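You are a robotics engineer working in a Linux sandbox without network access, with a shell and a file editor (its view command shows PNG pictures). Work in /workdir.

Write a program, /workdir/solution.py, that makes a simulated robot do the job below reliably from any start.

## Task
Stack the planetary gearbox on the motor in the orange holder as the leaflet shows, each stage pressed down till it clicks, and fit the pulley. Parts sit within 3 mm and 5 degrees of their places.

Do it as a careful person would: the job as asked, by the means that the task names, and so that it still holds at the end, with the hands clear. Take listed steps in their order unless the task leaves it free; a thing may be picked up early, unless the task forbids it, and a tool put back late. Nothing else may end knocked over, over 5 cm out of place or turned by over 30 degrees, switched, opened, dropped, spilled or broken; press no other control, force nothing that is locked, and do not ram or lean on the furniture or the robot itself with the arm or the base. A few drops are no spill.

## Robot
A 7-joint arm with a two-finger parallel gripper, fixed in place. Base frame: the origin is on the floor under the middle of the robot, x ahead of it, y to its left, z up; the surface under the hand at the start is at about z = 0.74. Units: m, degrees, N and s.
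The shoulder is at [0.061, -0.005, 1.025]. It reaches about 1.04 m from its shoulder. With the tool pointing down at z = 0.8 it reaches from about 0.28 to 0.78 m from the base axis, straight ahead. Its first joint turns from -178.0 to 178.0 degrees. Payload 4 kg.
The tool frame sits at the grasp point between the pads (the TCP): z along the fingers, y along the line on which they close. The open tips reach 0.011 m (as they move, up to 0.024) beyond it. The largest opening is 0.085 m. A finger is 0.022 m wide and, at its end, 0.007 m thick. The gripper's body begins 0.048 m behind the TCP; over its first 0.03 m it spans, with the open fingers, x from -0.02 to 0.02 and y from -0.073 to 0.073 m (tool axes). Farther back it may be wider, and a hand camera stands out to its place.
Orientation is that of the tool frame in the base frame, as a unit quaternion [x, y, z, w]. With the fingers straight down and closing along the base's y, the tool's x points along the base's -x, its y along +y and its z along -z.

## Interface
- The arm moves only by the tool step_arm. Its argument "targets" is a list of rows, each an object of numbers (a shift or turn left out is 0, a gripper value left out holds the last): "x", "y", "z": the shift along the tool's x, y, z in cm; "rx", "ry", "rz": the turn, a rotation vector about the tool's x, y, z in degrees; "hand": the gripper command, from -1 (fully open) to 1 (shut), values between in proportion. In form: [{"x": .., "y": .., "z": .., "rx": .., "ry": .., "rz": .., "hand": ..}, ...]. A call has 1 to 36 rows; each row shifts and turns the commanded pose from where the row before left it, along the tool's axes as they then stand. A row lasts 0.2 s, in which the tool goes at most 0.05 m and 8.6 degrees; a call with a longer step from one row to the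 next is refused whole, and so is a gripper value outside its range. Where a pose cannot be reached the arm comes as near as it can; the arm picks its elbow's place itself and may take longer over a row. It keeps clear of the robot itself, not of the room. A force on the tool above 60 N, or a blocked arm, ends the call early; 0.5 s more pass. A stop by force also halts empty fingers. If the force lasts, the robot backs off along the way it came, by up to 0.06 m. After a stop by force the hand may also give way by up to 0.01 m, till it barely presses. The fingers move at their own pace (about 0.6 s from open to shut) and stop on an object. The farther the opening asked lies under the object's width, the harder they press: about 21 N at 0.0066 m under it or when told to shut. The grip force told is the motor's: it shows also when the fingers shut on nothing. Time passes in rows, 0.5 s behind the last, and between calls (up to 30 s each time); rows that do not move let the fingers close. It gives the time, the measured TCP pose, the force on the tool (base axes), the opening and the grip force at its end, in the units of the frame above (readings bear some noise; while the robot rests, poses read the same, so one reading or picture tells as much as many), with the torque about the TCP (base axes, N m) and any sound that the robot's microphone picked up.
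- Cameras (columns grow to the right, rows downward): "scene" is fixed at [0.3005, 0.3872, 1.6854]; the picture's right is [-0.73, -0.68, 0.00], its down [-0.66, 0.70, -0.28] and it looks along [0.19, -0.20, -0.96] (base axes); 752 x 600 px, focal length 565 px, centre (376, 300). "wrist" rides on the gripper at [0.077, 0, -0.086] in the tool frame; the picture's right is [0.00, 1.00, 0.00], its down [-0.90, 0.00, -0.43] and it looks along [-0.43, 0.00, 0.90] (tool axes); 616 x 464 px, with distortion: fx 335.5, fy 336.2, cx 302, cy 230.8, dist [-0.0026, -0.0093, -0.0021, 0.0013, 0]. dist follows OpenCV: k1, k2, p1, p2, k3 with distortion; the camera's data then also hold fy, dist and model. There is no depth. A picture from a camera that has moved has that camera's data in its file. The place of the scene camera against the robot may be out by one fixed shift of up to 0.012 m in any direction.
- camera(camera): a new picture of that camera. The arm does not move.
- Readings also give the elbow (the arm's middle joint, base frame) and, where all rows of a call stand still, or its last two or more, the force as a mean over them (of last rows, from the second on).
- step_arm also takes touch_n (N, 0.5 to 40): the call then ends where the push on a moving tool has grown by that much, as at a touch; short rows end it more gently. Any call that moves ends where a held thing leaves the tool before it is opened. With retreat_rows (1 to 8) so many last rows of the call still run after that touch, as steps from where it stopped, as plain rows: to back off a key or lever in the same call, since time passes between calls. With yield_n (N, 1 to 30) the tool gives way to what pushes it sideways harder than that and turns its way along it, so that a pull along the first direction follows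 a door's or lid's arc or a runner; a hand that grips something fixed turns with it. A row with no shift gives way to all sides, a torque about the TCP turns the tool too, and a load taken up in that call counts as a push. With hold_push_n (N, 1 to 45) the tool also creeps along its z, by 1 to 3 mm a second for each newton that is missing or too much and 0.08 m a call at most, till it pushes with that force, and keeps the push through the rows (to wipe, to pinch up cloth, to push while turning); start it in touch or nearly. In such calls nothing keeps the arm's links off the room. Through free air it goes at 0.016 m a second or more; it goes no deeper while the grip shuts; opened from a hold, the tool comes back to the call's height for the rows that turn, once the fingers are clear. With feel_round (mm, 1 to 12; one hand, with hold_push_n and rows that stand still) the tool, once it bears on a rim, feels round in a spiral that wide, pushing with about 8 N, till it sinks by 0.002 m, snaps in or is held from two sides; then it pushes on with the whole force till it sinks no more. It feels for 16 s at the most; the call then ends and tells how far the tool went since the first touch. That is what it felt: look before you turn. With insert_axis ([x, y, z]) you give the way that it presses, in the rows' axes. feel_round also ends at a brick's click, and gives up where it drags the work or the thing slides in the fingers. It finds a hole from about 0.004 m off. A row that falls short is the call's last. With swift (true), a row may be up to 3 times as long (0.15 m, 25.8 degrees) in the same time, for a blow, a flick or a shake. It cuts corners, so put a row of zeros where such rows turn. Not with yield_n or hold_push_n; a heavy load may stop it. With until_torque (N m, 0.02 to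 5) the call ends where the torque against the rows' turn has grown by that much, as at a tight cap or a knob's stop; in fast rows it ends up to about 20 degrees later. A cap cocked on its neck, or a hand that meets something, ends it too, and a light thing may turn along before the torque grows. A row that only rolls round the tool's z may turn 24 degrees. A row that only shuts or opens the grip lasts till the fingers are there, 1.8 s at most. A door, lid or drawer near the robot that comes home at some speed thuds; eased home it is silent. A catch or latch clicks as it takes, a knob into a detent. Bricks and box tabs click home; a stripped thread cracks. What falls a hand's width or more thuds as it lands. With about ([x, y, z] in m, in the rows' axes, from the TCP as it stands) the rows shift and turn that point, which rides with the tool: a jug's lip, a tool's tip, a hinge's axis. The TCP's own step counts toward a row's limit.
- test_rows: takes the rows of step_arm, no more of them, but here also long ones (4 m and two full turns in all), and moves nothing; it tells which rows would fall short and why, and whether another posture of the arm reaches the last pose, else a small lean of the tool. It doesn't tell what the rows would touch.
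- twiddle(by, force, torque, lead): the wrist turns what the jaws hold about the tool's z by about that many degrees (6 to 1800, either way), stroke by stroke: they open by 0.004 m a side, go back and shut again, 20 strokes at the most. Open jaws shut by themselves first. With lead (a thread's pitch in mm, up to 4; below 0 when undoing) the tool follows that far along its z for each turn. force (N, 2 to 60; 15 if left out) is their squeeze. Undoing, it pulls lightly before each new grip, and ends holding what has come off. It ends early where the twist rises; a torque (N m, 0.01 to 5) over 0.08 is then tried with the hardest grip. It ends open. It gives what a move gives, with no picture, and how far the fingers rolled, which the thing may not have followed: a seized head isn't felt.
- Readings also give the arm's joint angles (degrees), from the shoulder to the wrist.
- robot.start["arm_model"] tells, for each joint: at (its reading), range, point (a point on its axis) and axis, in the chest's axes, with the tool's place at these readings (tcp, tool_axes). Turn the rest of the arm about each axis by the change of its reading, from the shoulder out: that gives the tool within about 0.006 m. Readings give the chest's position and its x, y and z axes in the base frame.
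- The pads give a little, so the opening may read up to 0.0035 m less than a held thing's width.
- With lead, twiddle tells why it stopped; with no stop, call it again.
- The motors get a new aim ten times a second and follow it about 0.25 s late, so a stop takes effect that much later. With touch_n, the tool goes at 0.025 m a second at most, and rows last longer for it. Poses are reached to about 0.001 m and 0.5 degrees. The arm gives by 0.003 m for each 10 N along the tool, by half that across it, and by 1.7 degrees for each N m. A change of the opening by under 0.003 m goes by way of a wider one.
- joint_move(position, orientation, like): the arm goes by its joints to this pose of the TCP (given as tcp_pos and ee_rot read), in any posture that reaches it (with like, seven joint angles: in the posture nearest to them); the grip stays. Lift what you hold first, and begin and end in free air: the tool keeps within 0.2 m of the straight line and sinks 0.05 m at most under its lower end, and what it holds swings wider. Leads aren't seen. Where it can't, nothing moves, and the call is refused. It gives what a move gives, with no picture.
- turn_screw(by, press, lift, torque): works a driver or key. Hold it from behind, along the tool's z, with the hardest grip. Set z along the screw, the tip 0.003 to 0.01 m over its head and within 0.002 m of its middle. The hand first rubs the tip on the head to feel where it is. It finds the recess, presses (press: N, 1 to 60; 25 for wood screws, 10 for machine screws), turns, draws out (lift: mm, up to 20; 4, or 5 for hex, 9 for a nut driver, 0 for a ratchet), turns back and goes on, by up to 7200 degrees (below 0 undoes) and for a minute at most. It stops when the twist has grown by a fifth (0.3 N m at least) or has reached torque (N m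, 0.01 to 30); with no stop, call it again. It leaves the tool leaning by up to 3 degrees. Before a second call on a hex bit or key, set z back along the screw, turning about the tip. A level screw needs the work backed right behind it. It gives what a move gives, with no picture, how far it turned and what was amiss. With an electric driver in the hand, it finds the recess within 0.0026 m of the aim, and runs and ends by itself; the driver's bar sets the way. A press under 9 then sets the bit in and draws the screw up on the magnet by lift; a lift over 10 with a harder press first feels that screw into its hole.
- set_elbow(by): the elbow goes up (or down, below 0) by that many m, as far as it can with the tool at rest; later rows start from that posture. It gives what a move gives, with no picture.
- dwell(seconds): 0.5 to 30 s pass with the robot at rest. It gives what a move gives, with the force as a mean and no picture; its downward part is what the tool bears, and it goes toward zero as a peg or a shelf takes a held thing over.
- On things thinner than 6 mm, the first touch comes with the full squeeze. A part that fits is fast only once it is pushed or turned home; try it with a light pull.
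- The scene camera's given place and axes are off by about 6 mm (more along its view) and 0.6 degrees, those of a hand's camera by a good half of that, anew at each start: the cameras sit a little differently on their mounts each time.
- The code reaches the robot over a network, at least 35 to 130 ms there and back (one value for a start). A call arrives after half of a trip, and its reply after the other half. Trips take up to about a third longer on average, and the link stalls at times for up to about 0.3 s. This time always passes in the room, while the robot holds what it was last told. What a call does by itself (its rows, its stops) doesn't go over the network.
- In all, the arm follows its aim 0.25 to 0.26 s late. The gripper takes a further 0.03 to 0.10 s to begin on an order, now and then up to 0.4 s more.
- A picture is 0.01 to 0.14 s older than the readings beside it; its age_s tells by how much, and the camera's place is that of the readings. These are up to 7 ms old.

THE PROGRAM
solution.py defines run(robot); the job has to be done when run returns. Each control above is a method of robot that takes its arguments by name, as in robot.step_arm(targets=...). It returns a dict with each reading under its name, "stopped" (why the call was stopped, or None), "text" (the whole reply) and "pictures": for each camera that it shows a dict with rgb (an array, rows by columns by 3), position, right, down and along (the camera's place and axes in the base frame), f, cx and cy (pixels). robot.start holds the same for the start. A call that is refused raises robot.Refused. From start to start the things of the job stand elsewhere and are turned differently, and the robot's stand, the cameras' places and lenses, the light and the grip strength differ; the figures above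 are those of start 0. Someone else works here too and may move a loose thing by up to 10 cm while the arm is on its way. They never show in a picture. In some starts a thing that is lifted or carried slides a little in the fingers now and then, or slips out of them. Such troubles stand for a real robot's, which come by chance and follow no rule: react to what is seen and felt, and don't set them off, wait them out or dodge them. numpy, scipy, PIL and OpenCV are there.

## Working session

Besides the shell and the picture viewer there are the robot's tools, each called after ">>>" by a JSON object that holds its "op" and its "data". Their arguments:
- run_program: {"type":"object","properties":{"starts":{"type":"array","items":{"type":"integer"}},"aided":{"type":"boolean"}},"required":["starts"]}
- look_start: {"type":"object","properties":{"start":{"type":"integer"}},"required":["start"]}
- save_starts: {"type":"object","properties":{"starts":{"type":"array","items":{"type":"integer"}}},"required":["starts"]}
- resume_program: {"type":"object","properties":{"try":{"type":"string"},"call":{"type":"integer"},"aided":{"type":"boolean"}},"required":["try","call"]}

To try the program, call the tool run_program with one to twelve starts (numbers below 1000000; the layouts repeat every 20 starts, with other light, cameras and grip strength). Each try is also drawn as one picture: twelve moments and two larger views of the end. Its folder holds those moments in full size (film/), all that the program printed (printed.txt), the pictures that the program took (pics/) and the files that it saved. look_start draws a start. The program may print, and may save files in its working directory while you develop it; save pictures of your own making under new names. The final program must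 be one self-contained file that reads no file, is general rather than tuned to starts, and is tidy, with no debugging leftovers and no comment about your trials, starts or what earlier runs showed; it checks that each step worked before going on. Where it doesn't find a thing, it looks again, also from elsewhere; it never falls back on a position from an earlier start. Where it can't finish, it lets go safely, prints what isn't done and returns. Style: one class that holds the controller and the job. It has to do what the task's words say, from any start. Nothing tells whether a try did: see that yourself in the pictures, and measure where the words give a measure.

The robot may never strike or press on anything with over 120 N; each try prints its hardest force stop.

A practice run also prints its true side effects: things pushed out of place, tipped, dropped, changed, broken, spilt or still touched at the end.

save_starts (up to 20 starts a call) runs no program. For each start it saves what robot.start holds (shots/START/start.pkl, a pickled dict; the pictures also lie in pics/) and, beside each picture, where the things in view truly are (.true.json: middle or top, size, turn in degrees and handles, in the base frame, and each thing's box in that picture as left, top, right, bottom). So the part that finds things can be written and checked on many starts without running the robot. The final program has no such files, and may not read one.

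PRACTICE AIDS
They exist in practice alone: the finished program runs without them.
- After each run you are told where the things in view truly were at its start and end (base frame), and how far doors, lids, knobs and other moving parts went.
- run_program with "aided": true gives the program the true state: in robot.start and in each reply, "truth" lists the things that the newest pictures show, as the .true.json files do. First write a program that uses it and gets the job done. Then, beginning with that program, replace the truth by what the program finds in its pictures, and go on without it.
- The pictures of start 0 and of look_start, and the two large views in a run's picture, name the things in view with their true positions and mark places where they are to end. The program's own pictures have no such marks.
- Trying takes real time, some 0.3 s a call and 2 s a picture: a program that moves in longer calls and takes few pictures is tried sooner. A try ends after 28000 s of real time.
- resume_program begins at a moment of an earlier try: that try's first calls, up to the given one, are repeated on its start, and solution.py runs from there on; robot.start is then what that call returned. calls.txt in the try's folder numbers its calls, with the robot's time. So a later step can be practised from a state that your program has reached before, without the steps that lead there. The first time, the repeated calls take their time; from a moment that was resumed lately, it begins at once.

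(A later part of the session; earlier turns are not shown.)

>>> {"op": "run_program", "data": {"starts": [9], "aided": true}}

```text
start 9: the program ran to its end; ended at 311 s after 231 calls; force stops 0; side effects: none; picture: runs/005_start9/film.png
truly, at the start (base frame, m): toothed pulley middle [0.38, -0.153, 0.749], turned -84.0 degrees; blue gear stage middle [0.477, -0.033, 0.753], turned -81.0 degrees; red gear stage middle [0.241, -0.313, 0.753], turned -116.0 degrees; output stage middle [0.32, -0.354, 0.764], turned -118.0 degrees; green gear stage middle [0.431, -0.099, 0.753], turned -143.0 degrees; arm motor middle [0.403, -0.248, 0.785], turned -135.0 degrees; planetary gearbox leaflet middle [0.52, -0.38, 0.873], turned -134.0 degrees
truly, at the end (base frame, m): toothed pulley middle [0.402, -0.247, 0.829], turned 103.0 degrees; blue gear stage middle [0.504, -0.2, 0.753], turned 16.0 degrees; red gear stage middle [0.513, -0.126, 0.765], turned 57.0 degrees; output stage middle [0.477, -0.097, 0.765], turned -146.0 degrees; arm motor middle [0.402, -0.247, 0.785], turned -134.0 degrees; planetary gearbox leaflet middle [0.52, -0.38, 0.873], turned -134.0 degrees; green gear stage middle [0.431, -0.099, 0.753], turned -142.0 degrees
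04 -0.21] F [0.06, 0.0, -0.61] T [0.0, -0.02, 0.02] w 0.0419 42.8 n 210
  down pos [-0.42  1.42 -3.15] rot [ 0.34  0.04 -0.21] F [-0.04, 0.06, -0.25] T [0.03, 0.02, 0.04] w 0.0419 42.3 n 211
  down pos [ 0.71  1.14 -4.45] rot [ 0.34  0.04 -0.21] F [-0.11, 0.09, -0.37] T [-0.03, 0.02, -0.01] w 0.0419 42.9 n 212
  down pos [ 0.57  0.99 -5.55] rot [ 0.34  0.04 -0.21] F [-0.26, 0.03, -0.35] T [-0.01, -0.03, 0.03] w 0.0419 42.4 n 213
  down pos [ 0.21  1.77 -5.75] rot [ 0.34  0.04 -0.21] F [0.42, -0.33, -0.37] T [0.01, -0.01, 0.01] w 0.0419 42.4 n 214
  down pos [-0.14  1.7  -7.25] rot [ 0.34  0.04 -0.21] F [-0.22, 0.21, -0.46] T [-0.01, 0.04, 0.02] w 0.0419 42.3 n 215
  down pos [-0.    1.56 -8.65] rot [ 0.34  0.04 -0.21] F [-0.08, 0.27, 0.12] T [0.02, 0.04, 0.0] w 0.0419 42.7 n 216
  down pos [  0.07   1.77 -10.25] rot [ 0.34  0.04 -0.21] F [0.17, -0.06, -0.28] T [0.01, -0.02, 0.01] w 0.0419 42.9 n 217
  down pos [  0.21   1.63 -11.35] rot [ 0.34  0.04 -0.21] F [0.2, -0.22, -0.35] T [0.0, 0.01, 0.01] w 0.0419 42.7 n 218
  down pos [  0.14   1.7  -11.25] rot [ 0.34  0.04 -0.21] F [-0.09, -0.11, -0.49] T [0.01, 0.01, -0.02] w 0.0419 42.2 n 219
  down pos [  0.21   1.91 -12.45] rot [ 0.34  0.04 -0.21] F [0.28, 0.11, -0.29] T [-0.01, 0.01, 0.01] w 0.0419 42.4 n 220
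  down pos [  0.21   1.63 -13.45] rot [ 0.34  0.04 -0.21] F [-0.07, -0.02, -0.46] T [0.04, 0.0, -0.01] w 0.0419 42.8 n 221
  down pos [  0.07   1.63 -14.65] rot [ 0.34  0.04 -0.21] F [-0.03, 0.36, -0.54] T [0.01, -0.04, 0.0] w 0.0419 42.7 n 222
  down pos [  0.28   2.12 -16.15] rot [ 0.34  0.04 -0.21] F [0.05, -0.12, -0.27] T [-0.03, 0.04, -0.02] w 0.0419 43.1 n 223
  down pos [  0.14   1.98 -17.45] rot [ 0.34  0.04 -0.21] F [-0.37, -0.29, -0.53] T [0.03, -0.01, -0.02] w 0.0419 42.5 n 224
  down pos [ -0.07   1.77 -18.45] rot [ 0.34  0.04 -0.21] F [-0.11, 0.13, -0.56] T [0.01, 0.01, 0.0] w 0.0419 42.6 n 225
  down pos [ -0.07   1.77 -18.45] rot [ 0.34  0.04 -0.21] F [0.07, -0.32, -0.55] T [0.01, -0.01, -0.01] w 0.0419 42.2 n 226
  down pos [  0.07   1.91 -19.75] rot [ 0.34  0.04 -0.21] F [0.03, -0.03, -0.41] T [0.01, 0.04, 0.01] w 0.0419 42.8 n 227
grip pulley [-1.81  0.36  8.55] change [ 0.14 -0.    0.08] [-0.14  0.16  0.17] [0.96] 0.0419
end pos [  0.03   1.71 -19.93] rot [ 0.47  0.11 -0.28] F [0.03, -0.03, -0.41] T [0.01, 0.04, 0.01] w 0.0419 42.8 n 228
[{'name': 'toothed pulley', 'centre': [0.402, -0.247, 0.829], 'size': [0.042, 0.041, 0.018], 'yaw': 103.0, 'tilt': 0, 'foot_top_z': [0.82, 0.838]}]
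```

```bash
cd /workdir && d=$(ls -d runs/* | tail -1); cut -c1-190 $d/printed.txt | head -120
```

```text
joints [-64.0, 17.0, -33.6, 81.5, 9.5, 84.2, 40.7] ['blue stage', 'red stage', 'output stage', 'pulley', 'green stage']
calib [-2.75  3.72 -1.23 -3.62 -0.34  1.65] 0.7397452489786746 820.1278810287415 [0.68 0.85 0.64 0.74 1.   0.86 0.91 0.81 0.89 0.95]
motor [ 402.94 -246.63  819.75] 44.906918062473025 {'name': 'arm motor', 'centre': [0.403, -0.248, 0.785], 'size': [0.06, 0.06, 0.083], 'yaw': -135.0, 'tilt': 0, 'foot_top_z': [0.744, 0.827]
blue stage [476.82 -31.65 759.86] 9.38011039669116
red stage [ 240.67 -312.14  760.33] 64.35425196529569
output stage [ 319.49 -353.36  760.2 ] 61.93995509864242
pulley [ 379.27 -151.45  757.33] 36.17659996212931
green stage [431.04 -97.65 759.65] 36.74439391476676
grasp blue stage room 0.0188 roll 14
grasp blue stage room 0.0188 roll 14
keyed blue stage 882.9948135244265
grasp blue stage room 0.0188 roll 14
grip blue stage [-1.72 -0.76  5.59] change [-0.07 -0.88 -0.4 ] [-1.79 -0.71  0.55] [0.81] 0.05
grip blue stage [-2.29 -0.63  5.65] change [-0.33 -0.75 -0.1 ] [-0.58  0.12  0.05] [0.69] 0.05
top [ 0.01  0.07  0.07  0.   -0.    0.06] [[0.83]]
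grip blue stage [-2.36 -0.52  5.55] change [ 0.4  -0.03  0.16] [-0.07  0.11 -0.09] [0.71] 0.05
hover pos [ 0.18  0.24 10.05] rot [ 0.17 -0.36  0.14] F [0.23, 0.05, -1.21] T [-0.03, 0.03, 0.0] w 0.05 43.0 n 41
  down pos [0.25 0.31 8.75] rot [ 0.17 -0.36  0.14] F [-0.21, 0.01, -0.62] T [-0.03, -0.01, 0.0] w 0.05 43.2 n 42
  down pos [0.25 0.31 8.45] rot [ 0.17 -0.36  0.14] F [0.1, -0.17, -1.15] T [-0.02, 0.0, -0.01] w 0.05 42.9 n 43
  down pos [ 0.47 -0.05  7.95] rot [ 0.06 -0.4   0.14] F [0.26, 0.05, -0.74] T [0.02, 0.03, 0.04] w 0.05 42.8 n 44
  down pos [ 0.32 -0.61  6.85] rot [ 0.17 -0.36  0.14] F [-0.09, 0.49, -0.88] T [-0.01, -0.01, -0.03] w 0.05 42.8 n 45
  down pos [ 0.34 -0.9   6.65] rot [ 0.11 -0.51  0.15] F [-0.07, -0.41, 1.84] T [0.08, 0.01, 0.01] w 0.05 42.7 n 46
  down pos [ 0.34 -0.76  6.65] rot [ 0.11 -0.51  0.15] F [0.55, -1.29, 4.59] T [0.1, 0.03, -0.02] w 0.05 43.0 n 47
  down pos [ 0.41 -0.69  6.65] rot [ 0.11 -0.51  0.15] F [0.04, -0.9, 6.67] T [0.2, 0.0, 0.02] w 0.05 42.0 n 48
  down pos [ 0.43 -0.81  6.56] rot [ 0.3  -0.68  0.15] F [-0.73, 0.17, 9.28] T [0.28, 0.05, 0.02] w 0.05 42.8 n 49
  down pos [ 0.41 -0.67  6.56] rot [ 0.26 -0.57  0.15] F [-0.64, -0.73, 8.93] T [0.2, 0.06, -0.02] w 0.05 42.7 n 50
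  down pos [ 0.5  -0.61  6.56] rot [ 0.19 -0.72  0.15] F [-0.79, -0.87, 10.73] T [0.31, 0.07, 0.04] w 0.05 43.0 n 51
  down pos [ 0.22 -0.61  6.16] rot [ 0.19 -0.72  0.15] F [-0.95, -0.57, 12.34] T [0.32, 0.06, 0.0] w 0.05 43.0 n 52
  down pos [ 0.35 -0.61  6.16] rot [ 0.15 -0.62  0.15] F [-2.2, -0.14, 15.0] T [0.24, 0.11, 0.01] w 0.05 42.6 n 53
  down pos [ 0.41 -0.69  6.05] rot [ 0.11 -0.51  0.15] F [-2.49, 0.34, 17.35] T [0.23, 0.08, -0.01] w 0.05 42.6 n 54
  down pos [ 0.47 -0.76  6.05] rot [ 0.06 -0.4   0.14] F [-2.99, 0.6, 19.05] T [0.19, 0.15, 0.01] w 0.05 42.5 n 55
  down pos [ 0.54 -0.83  6.05] rot [ 0.06 -0.4   0.14] F [-2.67, 0.58, 18.77] T [0.16, 0.12, 0.0] w 0.05 42.8 n 56
  down pos [ 0.61 -0.92  5.94] rot [-0.09 -0.34  0.14] F [-3.46, 0.8, 20.96] T [0.19, 0.11, -0.02] w 0.05 42.9 n 57
  down pos [ 0.66 -1.29  6.04] rot [-0.28 -0.17  0.14] F [-4.57, 2.34, 24.56] T [0.05, 0.23, 0.01] w 0.05 42.7 n 58
  down pos [ 0.72 -1.5   5.73] rot [-0.32 -0.07  0.25] F [-4.79, 2.32, 26.25] T [-0.01, 0.18, 0.03] w 0.05 42.8 n 59
  down pos [ 0.79 -1.72  5.63] rot [-0.32 -0.07  0.25] F [-5.08, 2.69, 27.14] T [-0.05, 0.2, 0.03] w 0.05 42.9 n 60
  down pos [ 1.23 -2.29  3.33] rot [-0.39 -0.22  0.14] F [-3.87, 2.34, 24.56] T [0.0, 0.14, 0.0] w 0.05 43.0 n 61
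  down pos [ 1.23 -2.43  3.33] rot [-0.39 -0.22  0.25] F [-3.51, 3.36, 24.98] T [0.0, 0.15, 0.02] w 0.05 42.8 n 62
  down pos [ 1.29 -2.66  2.92] rot [-0.58 -0.05  0.14] F [-3.15, 2.12, 27.47] T [-0.07, 0.17, 0.05] w 0.05 43.1 n 63
  down pos [ 1.36 -2.73  2.82] rot [-0.58 -0.05  0.14] F [-3.4, 2.58, 28.33] T [-0.1, 0.2, 0.0] w 0.05 42.7 n 64
  down pos [ 1.36 -3.17  1.92] rot [-0.69 -0.09  0.14] F [-3.42, 2.79, 28.86] T [-0.09, 0.17, -0.03] w 0.05 42.9 n 65
  down pos [ 1.42 -3.37  1.22] rot [-0.62  0.06  0.14] F [-3.11, 2.63, 28.79] T [-0.12, 0.19, 0.0] w 0.05 42.4 n 66
  down pos [ 1.15 -3.66 -1.38] rot [-0.69 -0.09  0.14] F [-2.44, 1.24, 26.42] T [-0.09, 0.16, -0.02] w 0.05 42.1 n 67
  down pos [ 1.16 -3.81 -1.38] rot [-0.79 -0.14  0.14] F [-2.53, 1.35, 28.06] T [-0.09, 0.12, -0.02] w 0.05 42.0 n 68
  down pos [ 1.   -3.81 -2.18] rot [-0.73  0.01  0.14] F [-3.12, 1.68, 29.01] T [-0.15, 0.2, -0.02] w 0.05 42.5 n 69
  down pos [ 1.07 -4.02 -2.58] rot [-0.73  0.01  0.14] F [-2.89, 1.75, 28.64] T [-0.16, 0.18, -0.03] w 0.05 42.0 n 70
grip blue stage [-2.74 -0.44 -3.5 ] change [-0.83 -2.09 -0.67] [-0.38  0.08 -9.05] [0.75] 0.05
end pos [ 1.01 -3.31  6.44] rot [1.36 0.87 0.78] F [-2.89, 1.75, 28.64] T [-0.16, 0.18, -0.03] w 0.05 42.0 n 71
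[{'name': 'blue gear stage', 'centre': [0.409, -0.25, 0.84], 'size': [0.05, 0.05, 0.027], 'yaw': -134.0, 'tilt': 12, 'foot_top_z': [0.819, 0.86]}]
grasp red stage room 0.0432 roll 34
grasp red stage room 0.0432 roll 34
keyed red stage 3340.8565457064265
grasp red stage room 0.0437 roll 34
grip red stage [-0.49 -0.5   5.18] change [-0.05 -0.81 -0.48] [-0.62 -0.44  0.2 ] [0.91] 0.0502
grip red stage [-0.57 -0.23  4.7 ] change [-0.22 -0.09  0.88] [-0.08  0.27 -0.48] [0.76] 0.0502
top [ 0.65 -0.16 -0.07 -0.   -0.   -5.36] [[0.2]]
grip red stage [-0.72 -0.5   5.03] change [ 0.17  0.2  -0.28] [-0.15 -0.27  0.33] [0.78] 0.0502
hover pos [-0.33 -0.16  9.32] rot [-0.02 -0.34 -0.13] F [3.39, -0.27, 26.16] T [0.04, -0.21, -0.03] w 0.0502 42.9 n 97
  down pos [-0.54  0.07  9.12] rot [ 0.13 -0.4  -0.13] F [3.06, 0.27, 27.64] T [0.1, -0.21, 0.01] w 0.0502 42.4 n 98
  down pos [-0.4   0.08  9.02] rot [ 0.24 -0.36 -0.13] F [2.51, -0.42, 28.49] T [0.1, -0.15, 0.03] w 0.0502 42.8 n 99
  down pos [-0.46  0.28  8.02] rot [ 0.17 -0.51 -0.13] F [3.0, 0.18, 29.37] T [0.14, -0.19, 0.04] w 0.0502 42.3 n 100
  down pos [-0.26  0.36  7.32] rot [ 0.24 -0.36 -0.13] F [2.55, -0.11, 29.25] T [0.1, -0.16, 0.0] w 0.0502 42.1 n 101
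  down pos [-0.18  0.28  7.02] rot [ 0.17 -0.51 -0.13] F [2.63, 0.6, 30.59] T [0.17, -0.19, 0.01] w 0.0502 42.4 n 102
  down pos [-0.18  0.15  6.82] rot [ 0.28 -0.46 -0.13] F [2.68, 1.4, 32.5] T [0.23, -0.16, 0.0] w 0.0502 42.7 n 103
  down pos [-0.1   0.1   6.22] rot [ 0.43 -0.52 -0.13] F [1.88, 1.72, 34.34] T [0.23, -0.11, -0.02] w 0.0502 43.1 n 104
  down pos [ 0.26 -0.11  5.73] rot [ 0.47 -0.63 -0.12] F [1.79, 1.76, 36.58] T [0.35, -0.1, -0.02] w 0.0502 42.6 n 105
  down pos [ 0.68 -0.27  5.32] rot [ 0.32 -0.57 -0.13] F [2.15, 1.16, 36.7] T [0.28, -0.13, -0.03] w 0.0502 41.8 n 106
  down pos [ 0.9  -0.5   4.62] rot [ 0.11 -0.65  0.03] F [2.86, 1.84, 37.73] T [0.29, -0.14, 0.02] w 0.0502 43.0 n 107
  down pos [0.26 0.16 1.02] rot [ 0.32 -0.57 -0.23] F [2.62, 0.58, 33.14] T [0.31, -0.15, -0.06] w 0.0502 41.6 n 108
  down pos [0.33 0.09 0.92] rot [ 0.32 -0.57 -0.23] F [2.13, 0.63, 34.94] T [0.37, -0.12, -0.09] w 0.0498 41.8 n 109
  down pos [0.33 0.1  0.83] rot [ 0.47 -0.63 -0.23] F [2.34, 0.77, 34.95] T [0.41, -0.13, -0.12] w 0.0498 41.7 n 110
  down pos [0.27 0.02 0.73] rot [ 0.41 -0.78 -0.23] F [2.69, 1.08, 36.76] T [0.43, -0.14, -0.07] w 0.0498 42.0 n 111
  down pos [ 0.49 -0.19  0.63] rot [ 0.41 -0.78 -0.23] F [1.62, 0.92, 38.86] T [0.45, -0.12, -0.09] w 0.0498 41.8 n 112
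  down pos [ 0.49 -0.33  0.53] rot [ 0.46 -0.88 -0.12] F [2.11, 1.33, 40.76] T [0.51, -0.09, -0.09] w 0.0498 42.1 n 113
  down pos [ 0.92 -0.47  0.53] rot [ 0.46 -0.88 -0.12] F [1.89, 1.92, 42.9] T [0.56, -0.09, -0.08] w 0.0498 41.9 n 114
grip red stage [ 0.49 -0.14 -6.37] change [-0.2   0.46 -1.09] [  1.21   0.36 -11.4 ] [0.72] 0.0498
end pos [ 0.39 -1.6  11.93] rot [-0.02 -0.68  0.96] F [1.89, 1.92, 42.9] T [0.56, -0.09, -0.08] w 0.0498 41.9 n 115
[{'name': 'red gear stage', 'centre': [0.406, -0.249, 0.866], 'size': [0.05, 0.05, 0.027], 'yaw': -135.0, 'tilt': 1, 'foot_top_z': [0.852, 0.88]}]
grasp output stage room 0.0261 roll -64
grasp output stage room 0.0261 roll -64
keyed output stage 1.2949754085780965
grasp output stage room 0.0261 roll -64
grip output stage [-0.41  0.46  3.85] change [-0.1  -0.65  0.09] [-0.26  0.15 -0.04] [0.82] 0.0499
grip output stage [ 1.13 -0.5   3.37] change [ 0.   -0.73 -0.41] [ 1.54 -0.96 -0.47] [0.75] 0.0499
top [ 1.22 -1.01  0.15 -0.    0.    0.13] [[0.3]]
grip output stage [ 1.16 -0.38  3.74] change [-0.21  0.04  0.  ] [0.04 0.12 0.36] [0.74] 0.0499
hover pos [0.21 0.34 9.86] rot [ 0.32  0.22 -0.03] F [-0.23, -0.21, 28.31] T [-0.13, -0.12, -0.02] w 0.0499 42.2 n 140
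  down pos [0.14 0.41 9.86] rot [ 0.32  0.22 -0.03] F [-0.03, -0.52, 28.46] T [-0.12, -0.12, 0.01] w 0.0499 41.9 n 141
  down pos [-0.07  0.63  9.46] rot [ 0.47  0.28 -0.03] F [0.36, 0.05, 29.84] T [-0.09, -0.15, -0.02] w 0.0499 41.9 n 142
  down pos [-1.    1.41  8.96] rot [0.62 0.34 0.07] F [1.35, -0.42, 30.75] T [-0.1, -0.16, -0.02] w 0.0499 42.3 n 143
  down pos [-1.07  1.35  8.76] rot [0.77 0.41 0.07] F [2.11, -0.8, 31.3] T [-0.16, -0.21, 0.01] w 0.0499 41.9 n 144
  down pos [-1.64  1.78  8.16] rot [0.88 0.36 0.07] F [2.13, -0.86, 32.6] T [-0.16, -0.25, 0.03] w 0.0499 41.6 n 145
  down pos [-1.71  2.14  7.76] rot [0.92 0.47 0.18] F [2.76, 0.13, 35.03] T [-0.17, -0.28, -0.01] w 0.0499 41.7 n 146
  down pos [-1.71  2.14  7.36] rot [1.03 0.42 0.17] F [2.92, -1.08, 34.88] T [-0.19, -0.31, -0.03] w 0.0499 42.0 n 147
  down pos [-1.57  3.13  6.76] rot [1.03 0.42 0.17] F [3.26, -0.27, 35.96] T [-0.14, -0.3, 0.01] w 0.0499 41.4 n 148
  down pos [-1.36  3.36  6.26] rot [1.18 0.49 0.17] F [2.33, -1.23, 36.25] T [-0.17, -0.37, -0.02] w 0.0499 41.5 n 149
  down pos [-1.37  3.65  5.86] rot [1.33 0.55 0.06] F [1.74, -2.1, 38.19] T [-0.22, -0.4, 0.03] w 0.0498 41.9 n 150
  down pos [-1.23  3.81  5.66] rot [1.58 0.57 0.06] F [1.6, -1.26, 38.27] T [-0.23, -0.45, -0.05] w 0.0498 41.8 n 151
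  down pos [-1.3   3.89  5.46] rot [1.73 0.63 0.06] F [1.42, -2.15, 40.16] T [-0.24, -0.51, 0.01] w 0.0498 41.4 n 152
  down pos [-1.37  3.97  4.96] rot [1.84 0.59 0.06] F [1.03, -2.38, 41.81] T [-0.25, -0.57, -0.02] w 0.0498 41.7 n 153
  down pos [-1.38  4.25  4.76] rot [1.88 0.69 0.06] F [1.46, -2.34, 41.9] T [-0.22, -0.58, -0.03] w 0.0498 41.4 n 154
  down pos [-1.38  4.54  4.46] rot [2.03 0.75 0.05] F [0.95, -2.28, 43.76] T [-0.24, -0.66, -0.03] w 0.0498 42.0 n 155
grip output stage [-1.94 -0.3  -9.07] change [0.2  8.02 0.07] [ -3.1    0.08 -12.81] [0.8] 0.0498
end pos [ 2.24  4.3  17.13] rot [1.83 8.77 0.05] F [0.95, -2.28, 43.76] T [-0.24, -0.66, -0.03] w 0.0498 42.0 n 156
   [158 t=220.2] heard: thud
[{'name': 'output stage', 'centre': [0.477, -0.097, 0.765], 'size': [0.05, 0.05, 0.048], 'yaw': -146.0, 'tilt': 89, 'foot_top_z': [0.74, 0.791]}]
grasp pulley room 0.0098 roll 92
grasp pulley room 0.025 roll 95
keyed pulley inf
grasp pulley room 0.0251 roll 96
grip pulley [-0.23 -0.17  8.42] change [-0.26 -0.62  0.19] [-0.5  -0.28  0.05] [1.] 0.0419
grip pulley [-1.78  0.12  8.66] change [-1.24 -0.5  -0.37] [-1.56  0.29  0.24] [0.99] 0.0419
top [ 0.75  0.97  0.   -0.   -0.    0.87] [[0.17]]
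grip pulley [-1.67  0.2   8.38] change [0.19 0.17 0.04] [ 0.11  0.08 -0.28] [0.97] 0.0419
hover pos [-0.14  0.29 29.05] rot [ 0.34  0.04 -0.21] F [-0.1, -0.07, -0.71] T [-0.04, 0.0, -0.01] w 0.0419 42.4 n 179
  down pos [ 0.07 -0.07 27.75] rot [ 0.34  0.04 -0.21] F [0.16, 0.25, -0.35] T [-0.04, 0.01, 0.01] w 0.0419 42.4 n 180
  down pos [-0.14  0.14 26.45] rot [ 0.34  0.04 -0.21] F [-0.24, 0.14, -0.44] T [0.02, -0.02, -0.03] w 0.0419 42.5 n 181
  down pos [-0.21  0.07 25.25] rot [ 0.34  0.04 -0.21] F [0.19, 0.32, -0.51] T [-0.02, 0.02, -0.03] w 0.0419 42.6 n 182
  down pos [ 0.07 -0.07 24.05] rot [ 0.34  0.04 -0.21] F [-0.02, -0.28, -0.78] T [0.01, -0.03, 0.03] w 0.0419 42.4 n 183
  down pos [ 0.21  0.92 24.05] rot [ 0.34  0.04 -0.21] F [-0.05, -0.02, -0.41] T [0.0, -0.03, 0.0] w 0.0419 42.8 n 184
```

```bash
cd /workdir && ls . src w runs && cat src/job.py
```

```text
.:
pics
runs
shots
solution.py
src
start0
w

runs:
002_start9
003_start6
004_start6
005_start9

src:
dev.py
exp1.py
job.py
vis.py

w:
a.py
b.py
ba0.py
base.py
c.py
crop.py
geo.py
geo2.py
geo3.py
hand.py
m0.png
m1.png
m2.png
m3.png
m4.png
mont.py
mw.png
t1.py
tools.py
x0.npy
z.png


# ---------------------------------------------------------------- hand and arm

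ORDER = ("blue stage", "red stage", "output stage", "pulley")
LOOSE = ORDER + ("green stage",)
TABLE_GUESS = 0.74
SHOULDER = np.array([0.06, 0.0, 1.025])
ARM_REACH, ARM_INNER, WRIST_TO_TCP = 0.725, 0.24, 0.31
FULL_OPENING = 0.085
FREE_ROWS = 272
FLIP = np.diag([1.0, -1.0, -1.0, 1.0])


def tool_down(position, heading):
    """The tool pointing down, with its camera side towards heading."""
    return pose(position, heading) @ FLIP


def azimuth(position):
    return np.degrees(np.arctan2(position[1] - SHOULDER[1], position[0] - SHOULDER[0]))


def roll_of(tool):
    """The last joint's angle for a tool that points down, with the elbow up."""
    return wrap(yaw_of(tool) - azimuth(tool[:3, 3]))


def in_reach(tool):
    """The tool's pose, drawn in or pushed out from the shoulder as far as the arm's reach asks."""
    wrist = tool[:3, 3] - WRIST_TO_TCP * tool[:3, 2] - SHOULDER
    radius = norm(wrist[:2])
    allowed = np.clip(radius, ARM_INNER, np.sqrt(max(ARM_REACH ** 2 - wrist[2] ** 2, ARM_INNER ** 2)))
    return pose(np.r_[wrist[:2] * (allowed / radius - 1), 0]) @ tool


def tip_reach(opening):
    """How far the finger tips reach beyond the TCP."""
    return 0.05715 * np.sqrt(1 - (opening / 0.1143 - 0.087) ** 2) - 0.0330


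def box_points(xs, ys, zs, step=0.012):
    axes = [np.linspace(a, b, int(np.ceil(abs(b - a) / step)) + 1) for a, b in (xs, ys, zs)]
    return np.stack(np.meshgrid(*axes), -1).reshape(-1, 3)


def hand_points(opening):
    """Points that fill the fingers, the gripper and its camera, in the tool's frame."""
    inner, tip = opening / 2, tip_reach(opening)
    finger = np.vstack([box_points((-0.011, 0.011), (inner, inner + 0.008), (tip - 0.038, tip), 0.008),
                        box_points((-0.016, 0.016), (inner, inner + 0.027), (-0.048, tip - 0.038)),
                        box_points((-0.02, 0.02), (0, 0.064 + 0.11 * opening), (-0.095, -0.048))])
    body = [[0.045 * np.cos(a), 0.045 * np.sin(a), z] for a in np.arange(16) * np.pi / 8
            for z in np.arange(-0.085, -0.3, -0.02)]
    return np.vstack([finger, finger * [1, -1, 1], body,
                      box_points((0.06, 0.105), (-0.018, 0.018), (-0.12, -0.074), 0.02),
                      box_points((0.04, 0.08), (-0.047, 0.047), (-0.19, -0.14), 0.025),
                      box_points((-0.07, -0.04), (-0.018, 0.018), (-0.15, -0.10), 0.02)])


def block_distance(points, top, half, corner):
    """Distance of points from an upright block with round corners that reaches down from the pose top."""
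    local = apply(inv(top), points)
    beyond = np.abs(local[..., :2]) - (half - corner)
    sideways = norm(np.maximum(beyond, 0), axis=-1) + np.minimum(beyond.max(-1), 0) - corner
    return np.maximum(sideways, local[..., 2])


def leaflet_distance(points, leaflet):
    x, y, z = np.moveaxis(apply(inv(leaflet), points), -1, 0)
    front = z * LEAFLET_SLOPE[1] - y * LEAFLET_SLOPE[2]
    return np.max([front, np.abs(x) - LEAFLET_HALF, z - LEAFLET_LENGTH * LEAFLET_SLOPE[2], y - 0.2], axis=0)


def line(start, end, step, turn):
    """Poses along the straight way from start to end, at most step and turn apart."""
    shift, rotation = end[:3, 3] - start[:3, 3], twist_of(inv(start) @ end)[3:]
    count = int(np.ceil(max(norm(shift) / step, np.degrees(norm(rotation)) / turn, 1e-9)))
    return [pose(shift * t) @ start @ nudge(np.r_[0, 0, 0, rotation * t]) for t in np.arange(1, count + 1) / count]


def sweep(start, end, step, turn):
    """Like line, but round the shoulder, and turning the way that keeps the last joint in its range."""
    def polar(T):
        return np.array([norm(T[:2, 3] - SHOULDER[:2]), azimuth(T[:3, 3]), T[2, 3], roll_of(T)])

    def lean(T):
        return twist_of(inv(tool_down(T[:3, 3], yaw_of(T))) @ T)

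    a, b = polar(start), polar(end)
    length = norm([b[0] - a[0], np.radians(b[1] - a[1]) * max(a[0], b[0]), b[2] - a[2]])
    angle = abs(b[1] + b[3] - a[1] - a[3]) + np.degrees(norm(lean(end) - lean(start)))
    count = int(np.ceil(max(length / step, angle / turn, 1e-9)))
    poses = []
    for t in np.arange(1, count + 1) / count:
        radius, around, z, roll = a + t * (b - a)
        position = apply(pose([*SHOULDER[:2], z], around), np.array([radius, 0, 0]))
        poses.append(tool_down(position, around + roll) @ nudge(lean(start) + t * (lean(end) - lean(start))))
    return poses


class Trouble(Exception):
    """A step did not work."""


class GearboxJob:
    """Finds the parts, stacks them on the motor and checks each one."""

    def __init__(self, robot):
        self.robot = robot
        self.read(robot.start)
        self.mount = np.eye(4)
        self.table = TABLE_GUESS
        self.motor = self.leaflet = None
        self.parts = {}
        self.fitted = []
        self.held = None

    # ------------------------------------------------------------------ motion

    def read(self, reply):
        self.reply = reply
        self.tool = pose(reply["tcp_pos"])
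        self.tool[:3, :3] = Rotation.from_quat(reply["ee_rot"]).as_matrix()
        self.opening = reply["width"]
        return reply

    def step(self, rows, **options):
        return self.read(self.robot.step_arm(targets=rows, **options))

    def follow(self, poses, **options):
        """Runs through the poses and comes to rest; gives why it was stopped, or None."""
        rows, last = [], self.tool
        for T in poses:
            twist = twist_of(inv(last) @ T)
            values = np.r_[100 * twist[:3], np.degrees(twist[3:])]
            rows.append({key: float(value) for key, value in zip(("x", "y", "z", "rx", "ry", "rz"), values)})
            last = T
        rows += [{}] * 2
        for first in range(0, len(rows), 36):
            if self.step(rows[first:first + 36], **options)["stopped"]:
                break
        return self.reply["stopped"]

    def glide(self, target, step=0.015, **options):
        return self.follow(line(self.tool, target, step, 5), **options)

    def miss(self, target):
        """How far the tool is off the target, sideways and along its axis."""
        twist = twist_of(inv(target) @ self.tool)
        return norm(twist[:2]), abs(twist[2]), np.degrees(norm(twist[3:]))

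    def settle(self, target, within, tries=8):
        """Corrects the tool's pose until it is within that distance of the target, sideways."""
        for _ in range(tries):
            sideways, along, angle = self.miss(target)
            if sideways < within and along < 0.0012 and angle < 0.6:
                break
            self.check(self.glide(target))

    def check(self, stopped):
        if stopped:
            raise Trouble(stopped)

    def open_to(self, opening):
        self.step([{"hand": float(np.clip(1 - 2 * opening / FULL_OPENING, -1, 1))}])

    def stack_top(self):
        """Pose of the top face of the uppermost stage, or of the motor."""
        return self.motor @ pose([0, 0, sum(MODELS[name]["height"] for name in self.fitted if name != "pulley")])

    def clearance(self, tools, opening, ignore=()):
        """The least distance between the hand, with what it holds, and the things around."""
        points = hand_points(opening)
        if self.held:
            half = MODELS[self.held]["width"] / 2
            points = np.vstack([points, apply(self.grip, box_points((-half, half), (-half, half), (-0.02, 0)))])
        points = np.array([apply(T, points) for T in tools])
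        blocks = [(T @ pose([0, 0, max([0] + [post[3] for post in MODELS[name]["posts"]])]),
                   MODELS[name]["width"] / 2, 0.021 if name == "pulley" else 0.006)
                  for name, T in self.parts.items() if name not in ignore]
        if self.motor is not None and "stack" not in ignore:
            foot = self.motor @ pose([0, 0, -MODELS["motor"]["height"]])
            blocks += [(foot @ pose([0, 0, 0.047]), 0.039, 0.039), (self.stack_top() @ pose([0, 0, 0.007]), 0.033, 0.033)]
            blocks += [(foot @ pose([side, 0, 0.01]), 0.011, 0.0) for side in (-0.05, 0.05)]
            if "output stage" in self.fitted:
                blocks.append((self.stack_top() @ pose([0, 0, 0.028]), 0.021, 0.021))
        distances = [block_distance(points, *block).min() for block in blocks]
        if self.leaflet is not None:
            distances.append(leaflet_distance(points, self.leaflet).min())
        return min(distances, default=1.0)

    def route(self, target, height, step):
        def raised(T):
            return in_reach(pose([0, 0, max(0, height - T[2, 3])]) @ T)

        up, over = raised(self.tool), raised(target)
        rise = line(self.tool, up, step, 7) if height > self.tool[2, 3] + 0.001 else []
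        sink = line(over, target, step, 7) if height > target[2, 3] + 0.001 else []
        across = [in_reach(T) for T in sweep(up if rise else self.tool, over if sink else target, step, 7)]
        return rise, across, sink

    def travel(self, target):
        """Goes to the target by the lowest way that keeps clear of everything."""
        step = 0.025 if self.held else 0.035
        margin = min(0.02, self.clearance([self.tool], self.opening), self.clearance([target], self.opening)) - 0.002
        for height in np.arange(self.table + 0.06, self.table + 0.37, 0.02):
            if self.clearance(self.route(target, height, 0.012)[1], self.opening) > margin:
                break
        self.check(self.follow(sum(self.route(target, height, step), [])))
        if self.miss(target)[0] > 0.02:
            raise Trouble("the arm fell short of its aim")

    # ------------------------------------------------------------------ looking

    def look(self, rows=FREE_ROWS):
        return make_view(self.robot.camera(camera="wrist")["pictures"]["wrist"], rows)

    def table_view(self):
        view = self.look()
        return view if self.leaflet is None else without_leaflet(view, self.leaflet, self.mount)

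    def view_pose(self, point, heading, height, ahead=0.05, lean=(0, 0)):
        """A tool pose that has point that far ahead of the TCP, on the camera's side, and that far below it."""
        return in_reach(tool_down(point, heading) @ nudge(np.radians([0, 0, 0, *lean, 0])) @ pose([-ahead, 0, -height]))

    def take_posture(self, target):
        """Brings the arm above the leaflet's height, and then to the target with the elbow up."""
        self.check(self.glide(in_reach(pose([0, 0, max(0, self.table + 0.37 - self.tool[2, 3])]) @ self.tool), 0.03))
        like = [azimuth(target[:3, 3]), 30, 0, 55, 0, 95, roll_of(target)]
        try:
            self.read(self.robot.joint_move(position=target[:3, 3].tolist(), like=[float(a) for a in like],
                                            orientation=Rotation.from_matrix(target[:3, :3]).as_quat().tolist()))
        except self.robot.Refused as refusal:
            print("REFUSED", refusal)
            self.travel(target)

    def note_parts(self, view, centre, radius, names):
        for name in names:
            found = detect(view, name, [*centre[:2], self.table + MODELS[name]["height"]], radius, self.mount,
                           UPRIGHT * [1, 1, 0.02, 1, 1, 1])
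            found = [T for score, T in found if score > 0.65]
            if found:
                self.parts[name] = found[0]

    def survey(self):
        """Finds the motor, the leaflet and the loose parts from above."""
        scene = make_view(self.robot.start["pictures"]["scene"])
        place = orange_places(scene, self.table + 0.03)[0]
        views = []
        for roll in (0, -50, 50):
            target = in_reach(tool_down([*place[:2], self.table + 0.35], azimuth(place) + roll))
            if views:
                self.travel(target)
            else:
                self.take_posture(target)
            views.append(self.look())
        top = [*place[:2], self.table + MODELS["motor"]["height"]]
        found = [item for view in views for item in detect(view, "motor", top, 0.06, self.mount, UPRIGHT * [1, 1, 0.03, 1, 1, 1])]
        score, self.motor = max(found, key=lambda item: item[0])
        self.leaflet, _ = find_leaflet([scene] + views, np.r_[self.motor[:2, 3], self.table])
        for view in views:
            self.note_parts(without_leaflet(view, self.leaflet, self.mount), self.motor[:3, 3], 0.42,
                            [name for name in LOOSE if name not in self.parts])
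        return views

    def calibrate(self, views):
        """Views the motor from all round to learn how the camera sits on the hand, and the motor's exact pose."""
        centre = self.motor[:3, 3]
        for roll, height, ahead, lean in ((120, 0.06, 0.05, (0, 0)), (70, 0.09, 0.02, (18, 0)), (30, 0.05, 0.04, (0, 0)),
                                          (0, 0.09, 0.04, (0, -15)), (-60, 0.06, 0.05, (0, 0)),
                                          (-70, 0.09, 0.02, (-18, 0)), (-130, 0.05, 0.04, (0, 0))):
            target = self.view_pose(centre, azimuth(centre) + roll, height, ahead, lean)
            while self.clearance([target], self.opening) < 0.02:
                target = in_reach(pose([0, 0, 0.01]) @ target)
            self.travel(target)
            views.append(self.look())
        names = ["motor", *self.parts]
        poses, self.mount, shares = fit(views, [MODELS[name] for name in names], [self.motor, *self.parts.values()],
                                        self.mount, UPRIGHT, np.r_[[0.004] * 3, [0.007] * 3], (12, 8, 6, 4, 3, 2, 2, 2))
        self.parts = dict(zip(names[1:], poses[1:]))
        self.motor, clear = keyed(views[-7:], "motor", poses[0], self.mount)
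        self.table = self.motor[2, 3] - MODELS["motor"]["height"]
        print("calib", twist_of(self.mount) * 1000, self.table, clear, np.round(shares[0], 2))

    # ------------------------------------------------------------------ picking

    def grasp_for(self, name):
        """The tool pose with the most room for taking the part, and the opening for it."""
        model, part = MODELS[name], self.parts[name]
        opening = model["width"] + 0.016
        place = [*part[:2, 3], self.table + 0.004 + tip_reach(model["width"])]
        best = None
        for turn in np.arange(0, 360, 15 if name == "pulley" else 90):
            grasp = tool_down(place, yaw_of(part) + turn)
            room = self.clearance([pose([0, 0, z]) @ grasp for z in (0, 0.02, 0.04, 0.06)], opening, [name])
            roll = abs(roll_of(grasp))
            merit = min(room, 0.02) - 2e-5 * roll - 3e-4 * max(0, roll - 135)
            if roll < 165 and (best is None or merit > best[0]):
                best = merit, room, grasp
        print("grasp", name, "room", round(best[1], 4), "roll", round(roll_of(best[2])))
        return best[2], opening

    def close_view(self, name, heading, height, ahead):
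        """Looks at a loose part from near by, and notes its pose if it is still in view."""
        target = self.view_pose(self.parts[name][:3, 3], heading, height, ahead)
        while self.clearance([target], self.opening) < 0.008:
            target = in_reach(pose([0, 0, 0.01]) @ target)
        self.travel(target)
        view = self.table_view()
        centre = [*self.parts[name][:2, 3], self.table + MODELS[name]["height"]]
        found = detect(view, name, centre, 0.13, self.mount)
        if not found or found[0][0] < 0.65:
            raise Trouble(f"the {name} is not where it was")
        self.parts[name] = found[0][1]
        return view

    def pick(self, name):
        model = MODELS[name]
        grasp, opening = self.grasp_for(name)
        self.open_to(opening)
        views = [self.close_view(name, yaw_of(grasp), 0.07, 0.055)]
        grasp, opening = self.grasp_for(name)
        views.append(self.close_view(name, yaw_of(grasp), 0.055, 0.02))
        self.parts[name], clear = keyed(views, name, self.parts[name], self.mount)
        print("keyed", name, clear)
        grasp, opening = self.grasp_for(name)
        self.travel(in_reach(pose([0, 0, 0.03]) @ grasp))
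        self.settle(in_reach(pose([0, 0, 0.03]) @ grasp), 0.0015)
        self.check(self.glide(grasp, 0.005, touch_n=8))
        self.settle(grasp, 0.001)
        self.look(None)
        self.step([{"hand": 1}])
        if abs(self.opening - model["width"]) > 0.004:
            raise Trouble(f"the fingers missed the {name}")
        self.held, self.grip = name, inv(self.tool) @ self.parts.pop(name)
        self.measure_grip(self.look(None))
        self.check(self.glide(in_reach(pose([0, 0, 0.035]) @ self.tool), 0.008))

    def measure_grip(self, view):
        """Measures how the held part sits between the fingers."""
        model = MODELS[self.held]
        before = self.grip
        slides = [nudge(np.r_[x, 0, z, 0, 0, 0]) @ self.grip for x in spread(0.008, 0.001) for z in spread(0.008, 0.001)]
        T = search([view], model, [self.tool @ T for T in slides], self.mount)
        (T,), _, shares = fit([view], [model], [T], self.mount, np.array([0.01, 0.01, 0.01, 0.1, 0.1, 0.2]))
        self.grip = inv(self.tool) @ T
        print("grip", self.held, np.round(self.grip[:3, 3] * 1000, 2), "change", np.round(twist_of(self.grip @ inv(before))[3:] * 57.3, 2), np.round((self.grip - before)[:3, 3] * 1000, 2), np.round(shares[0], 2), self.opening)

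    # ------------------------------------------------------------------ fitting

    def seat(self, name):
        """The pose in which the held part belongs, of its like turns the handiest."""
        rise = MODELS[name]["height"] + (0.002 if name == "pulley" else 0)
        seats = [self.stack_top() @ pose([0, 0, rise], turn) for turn in range(0, 360, 60 if name == "pulley" else 180)]
        return min(seats, key=lambda T: abs(abs(roll_of(T @ inv(self.grip))) - 60))
```

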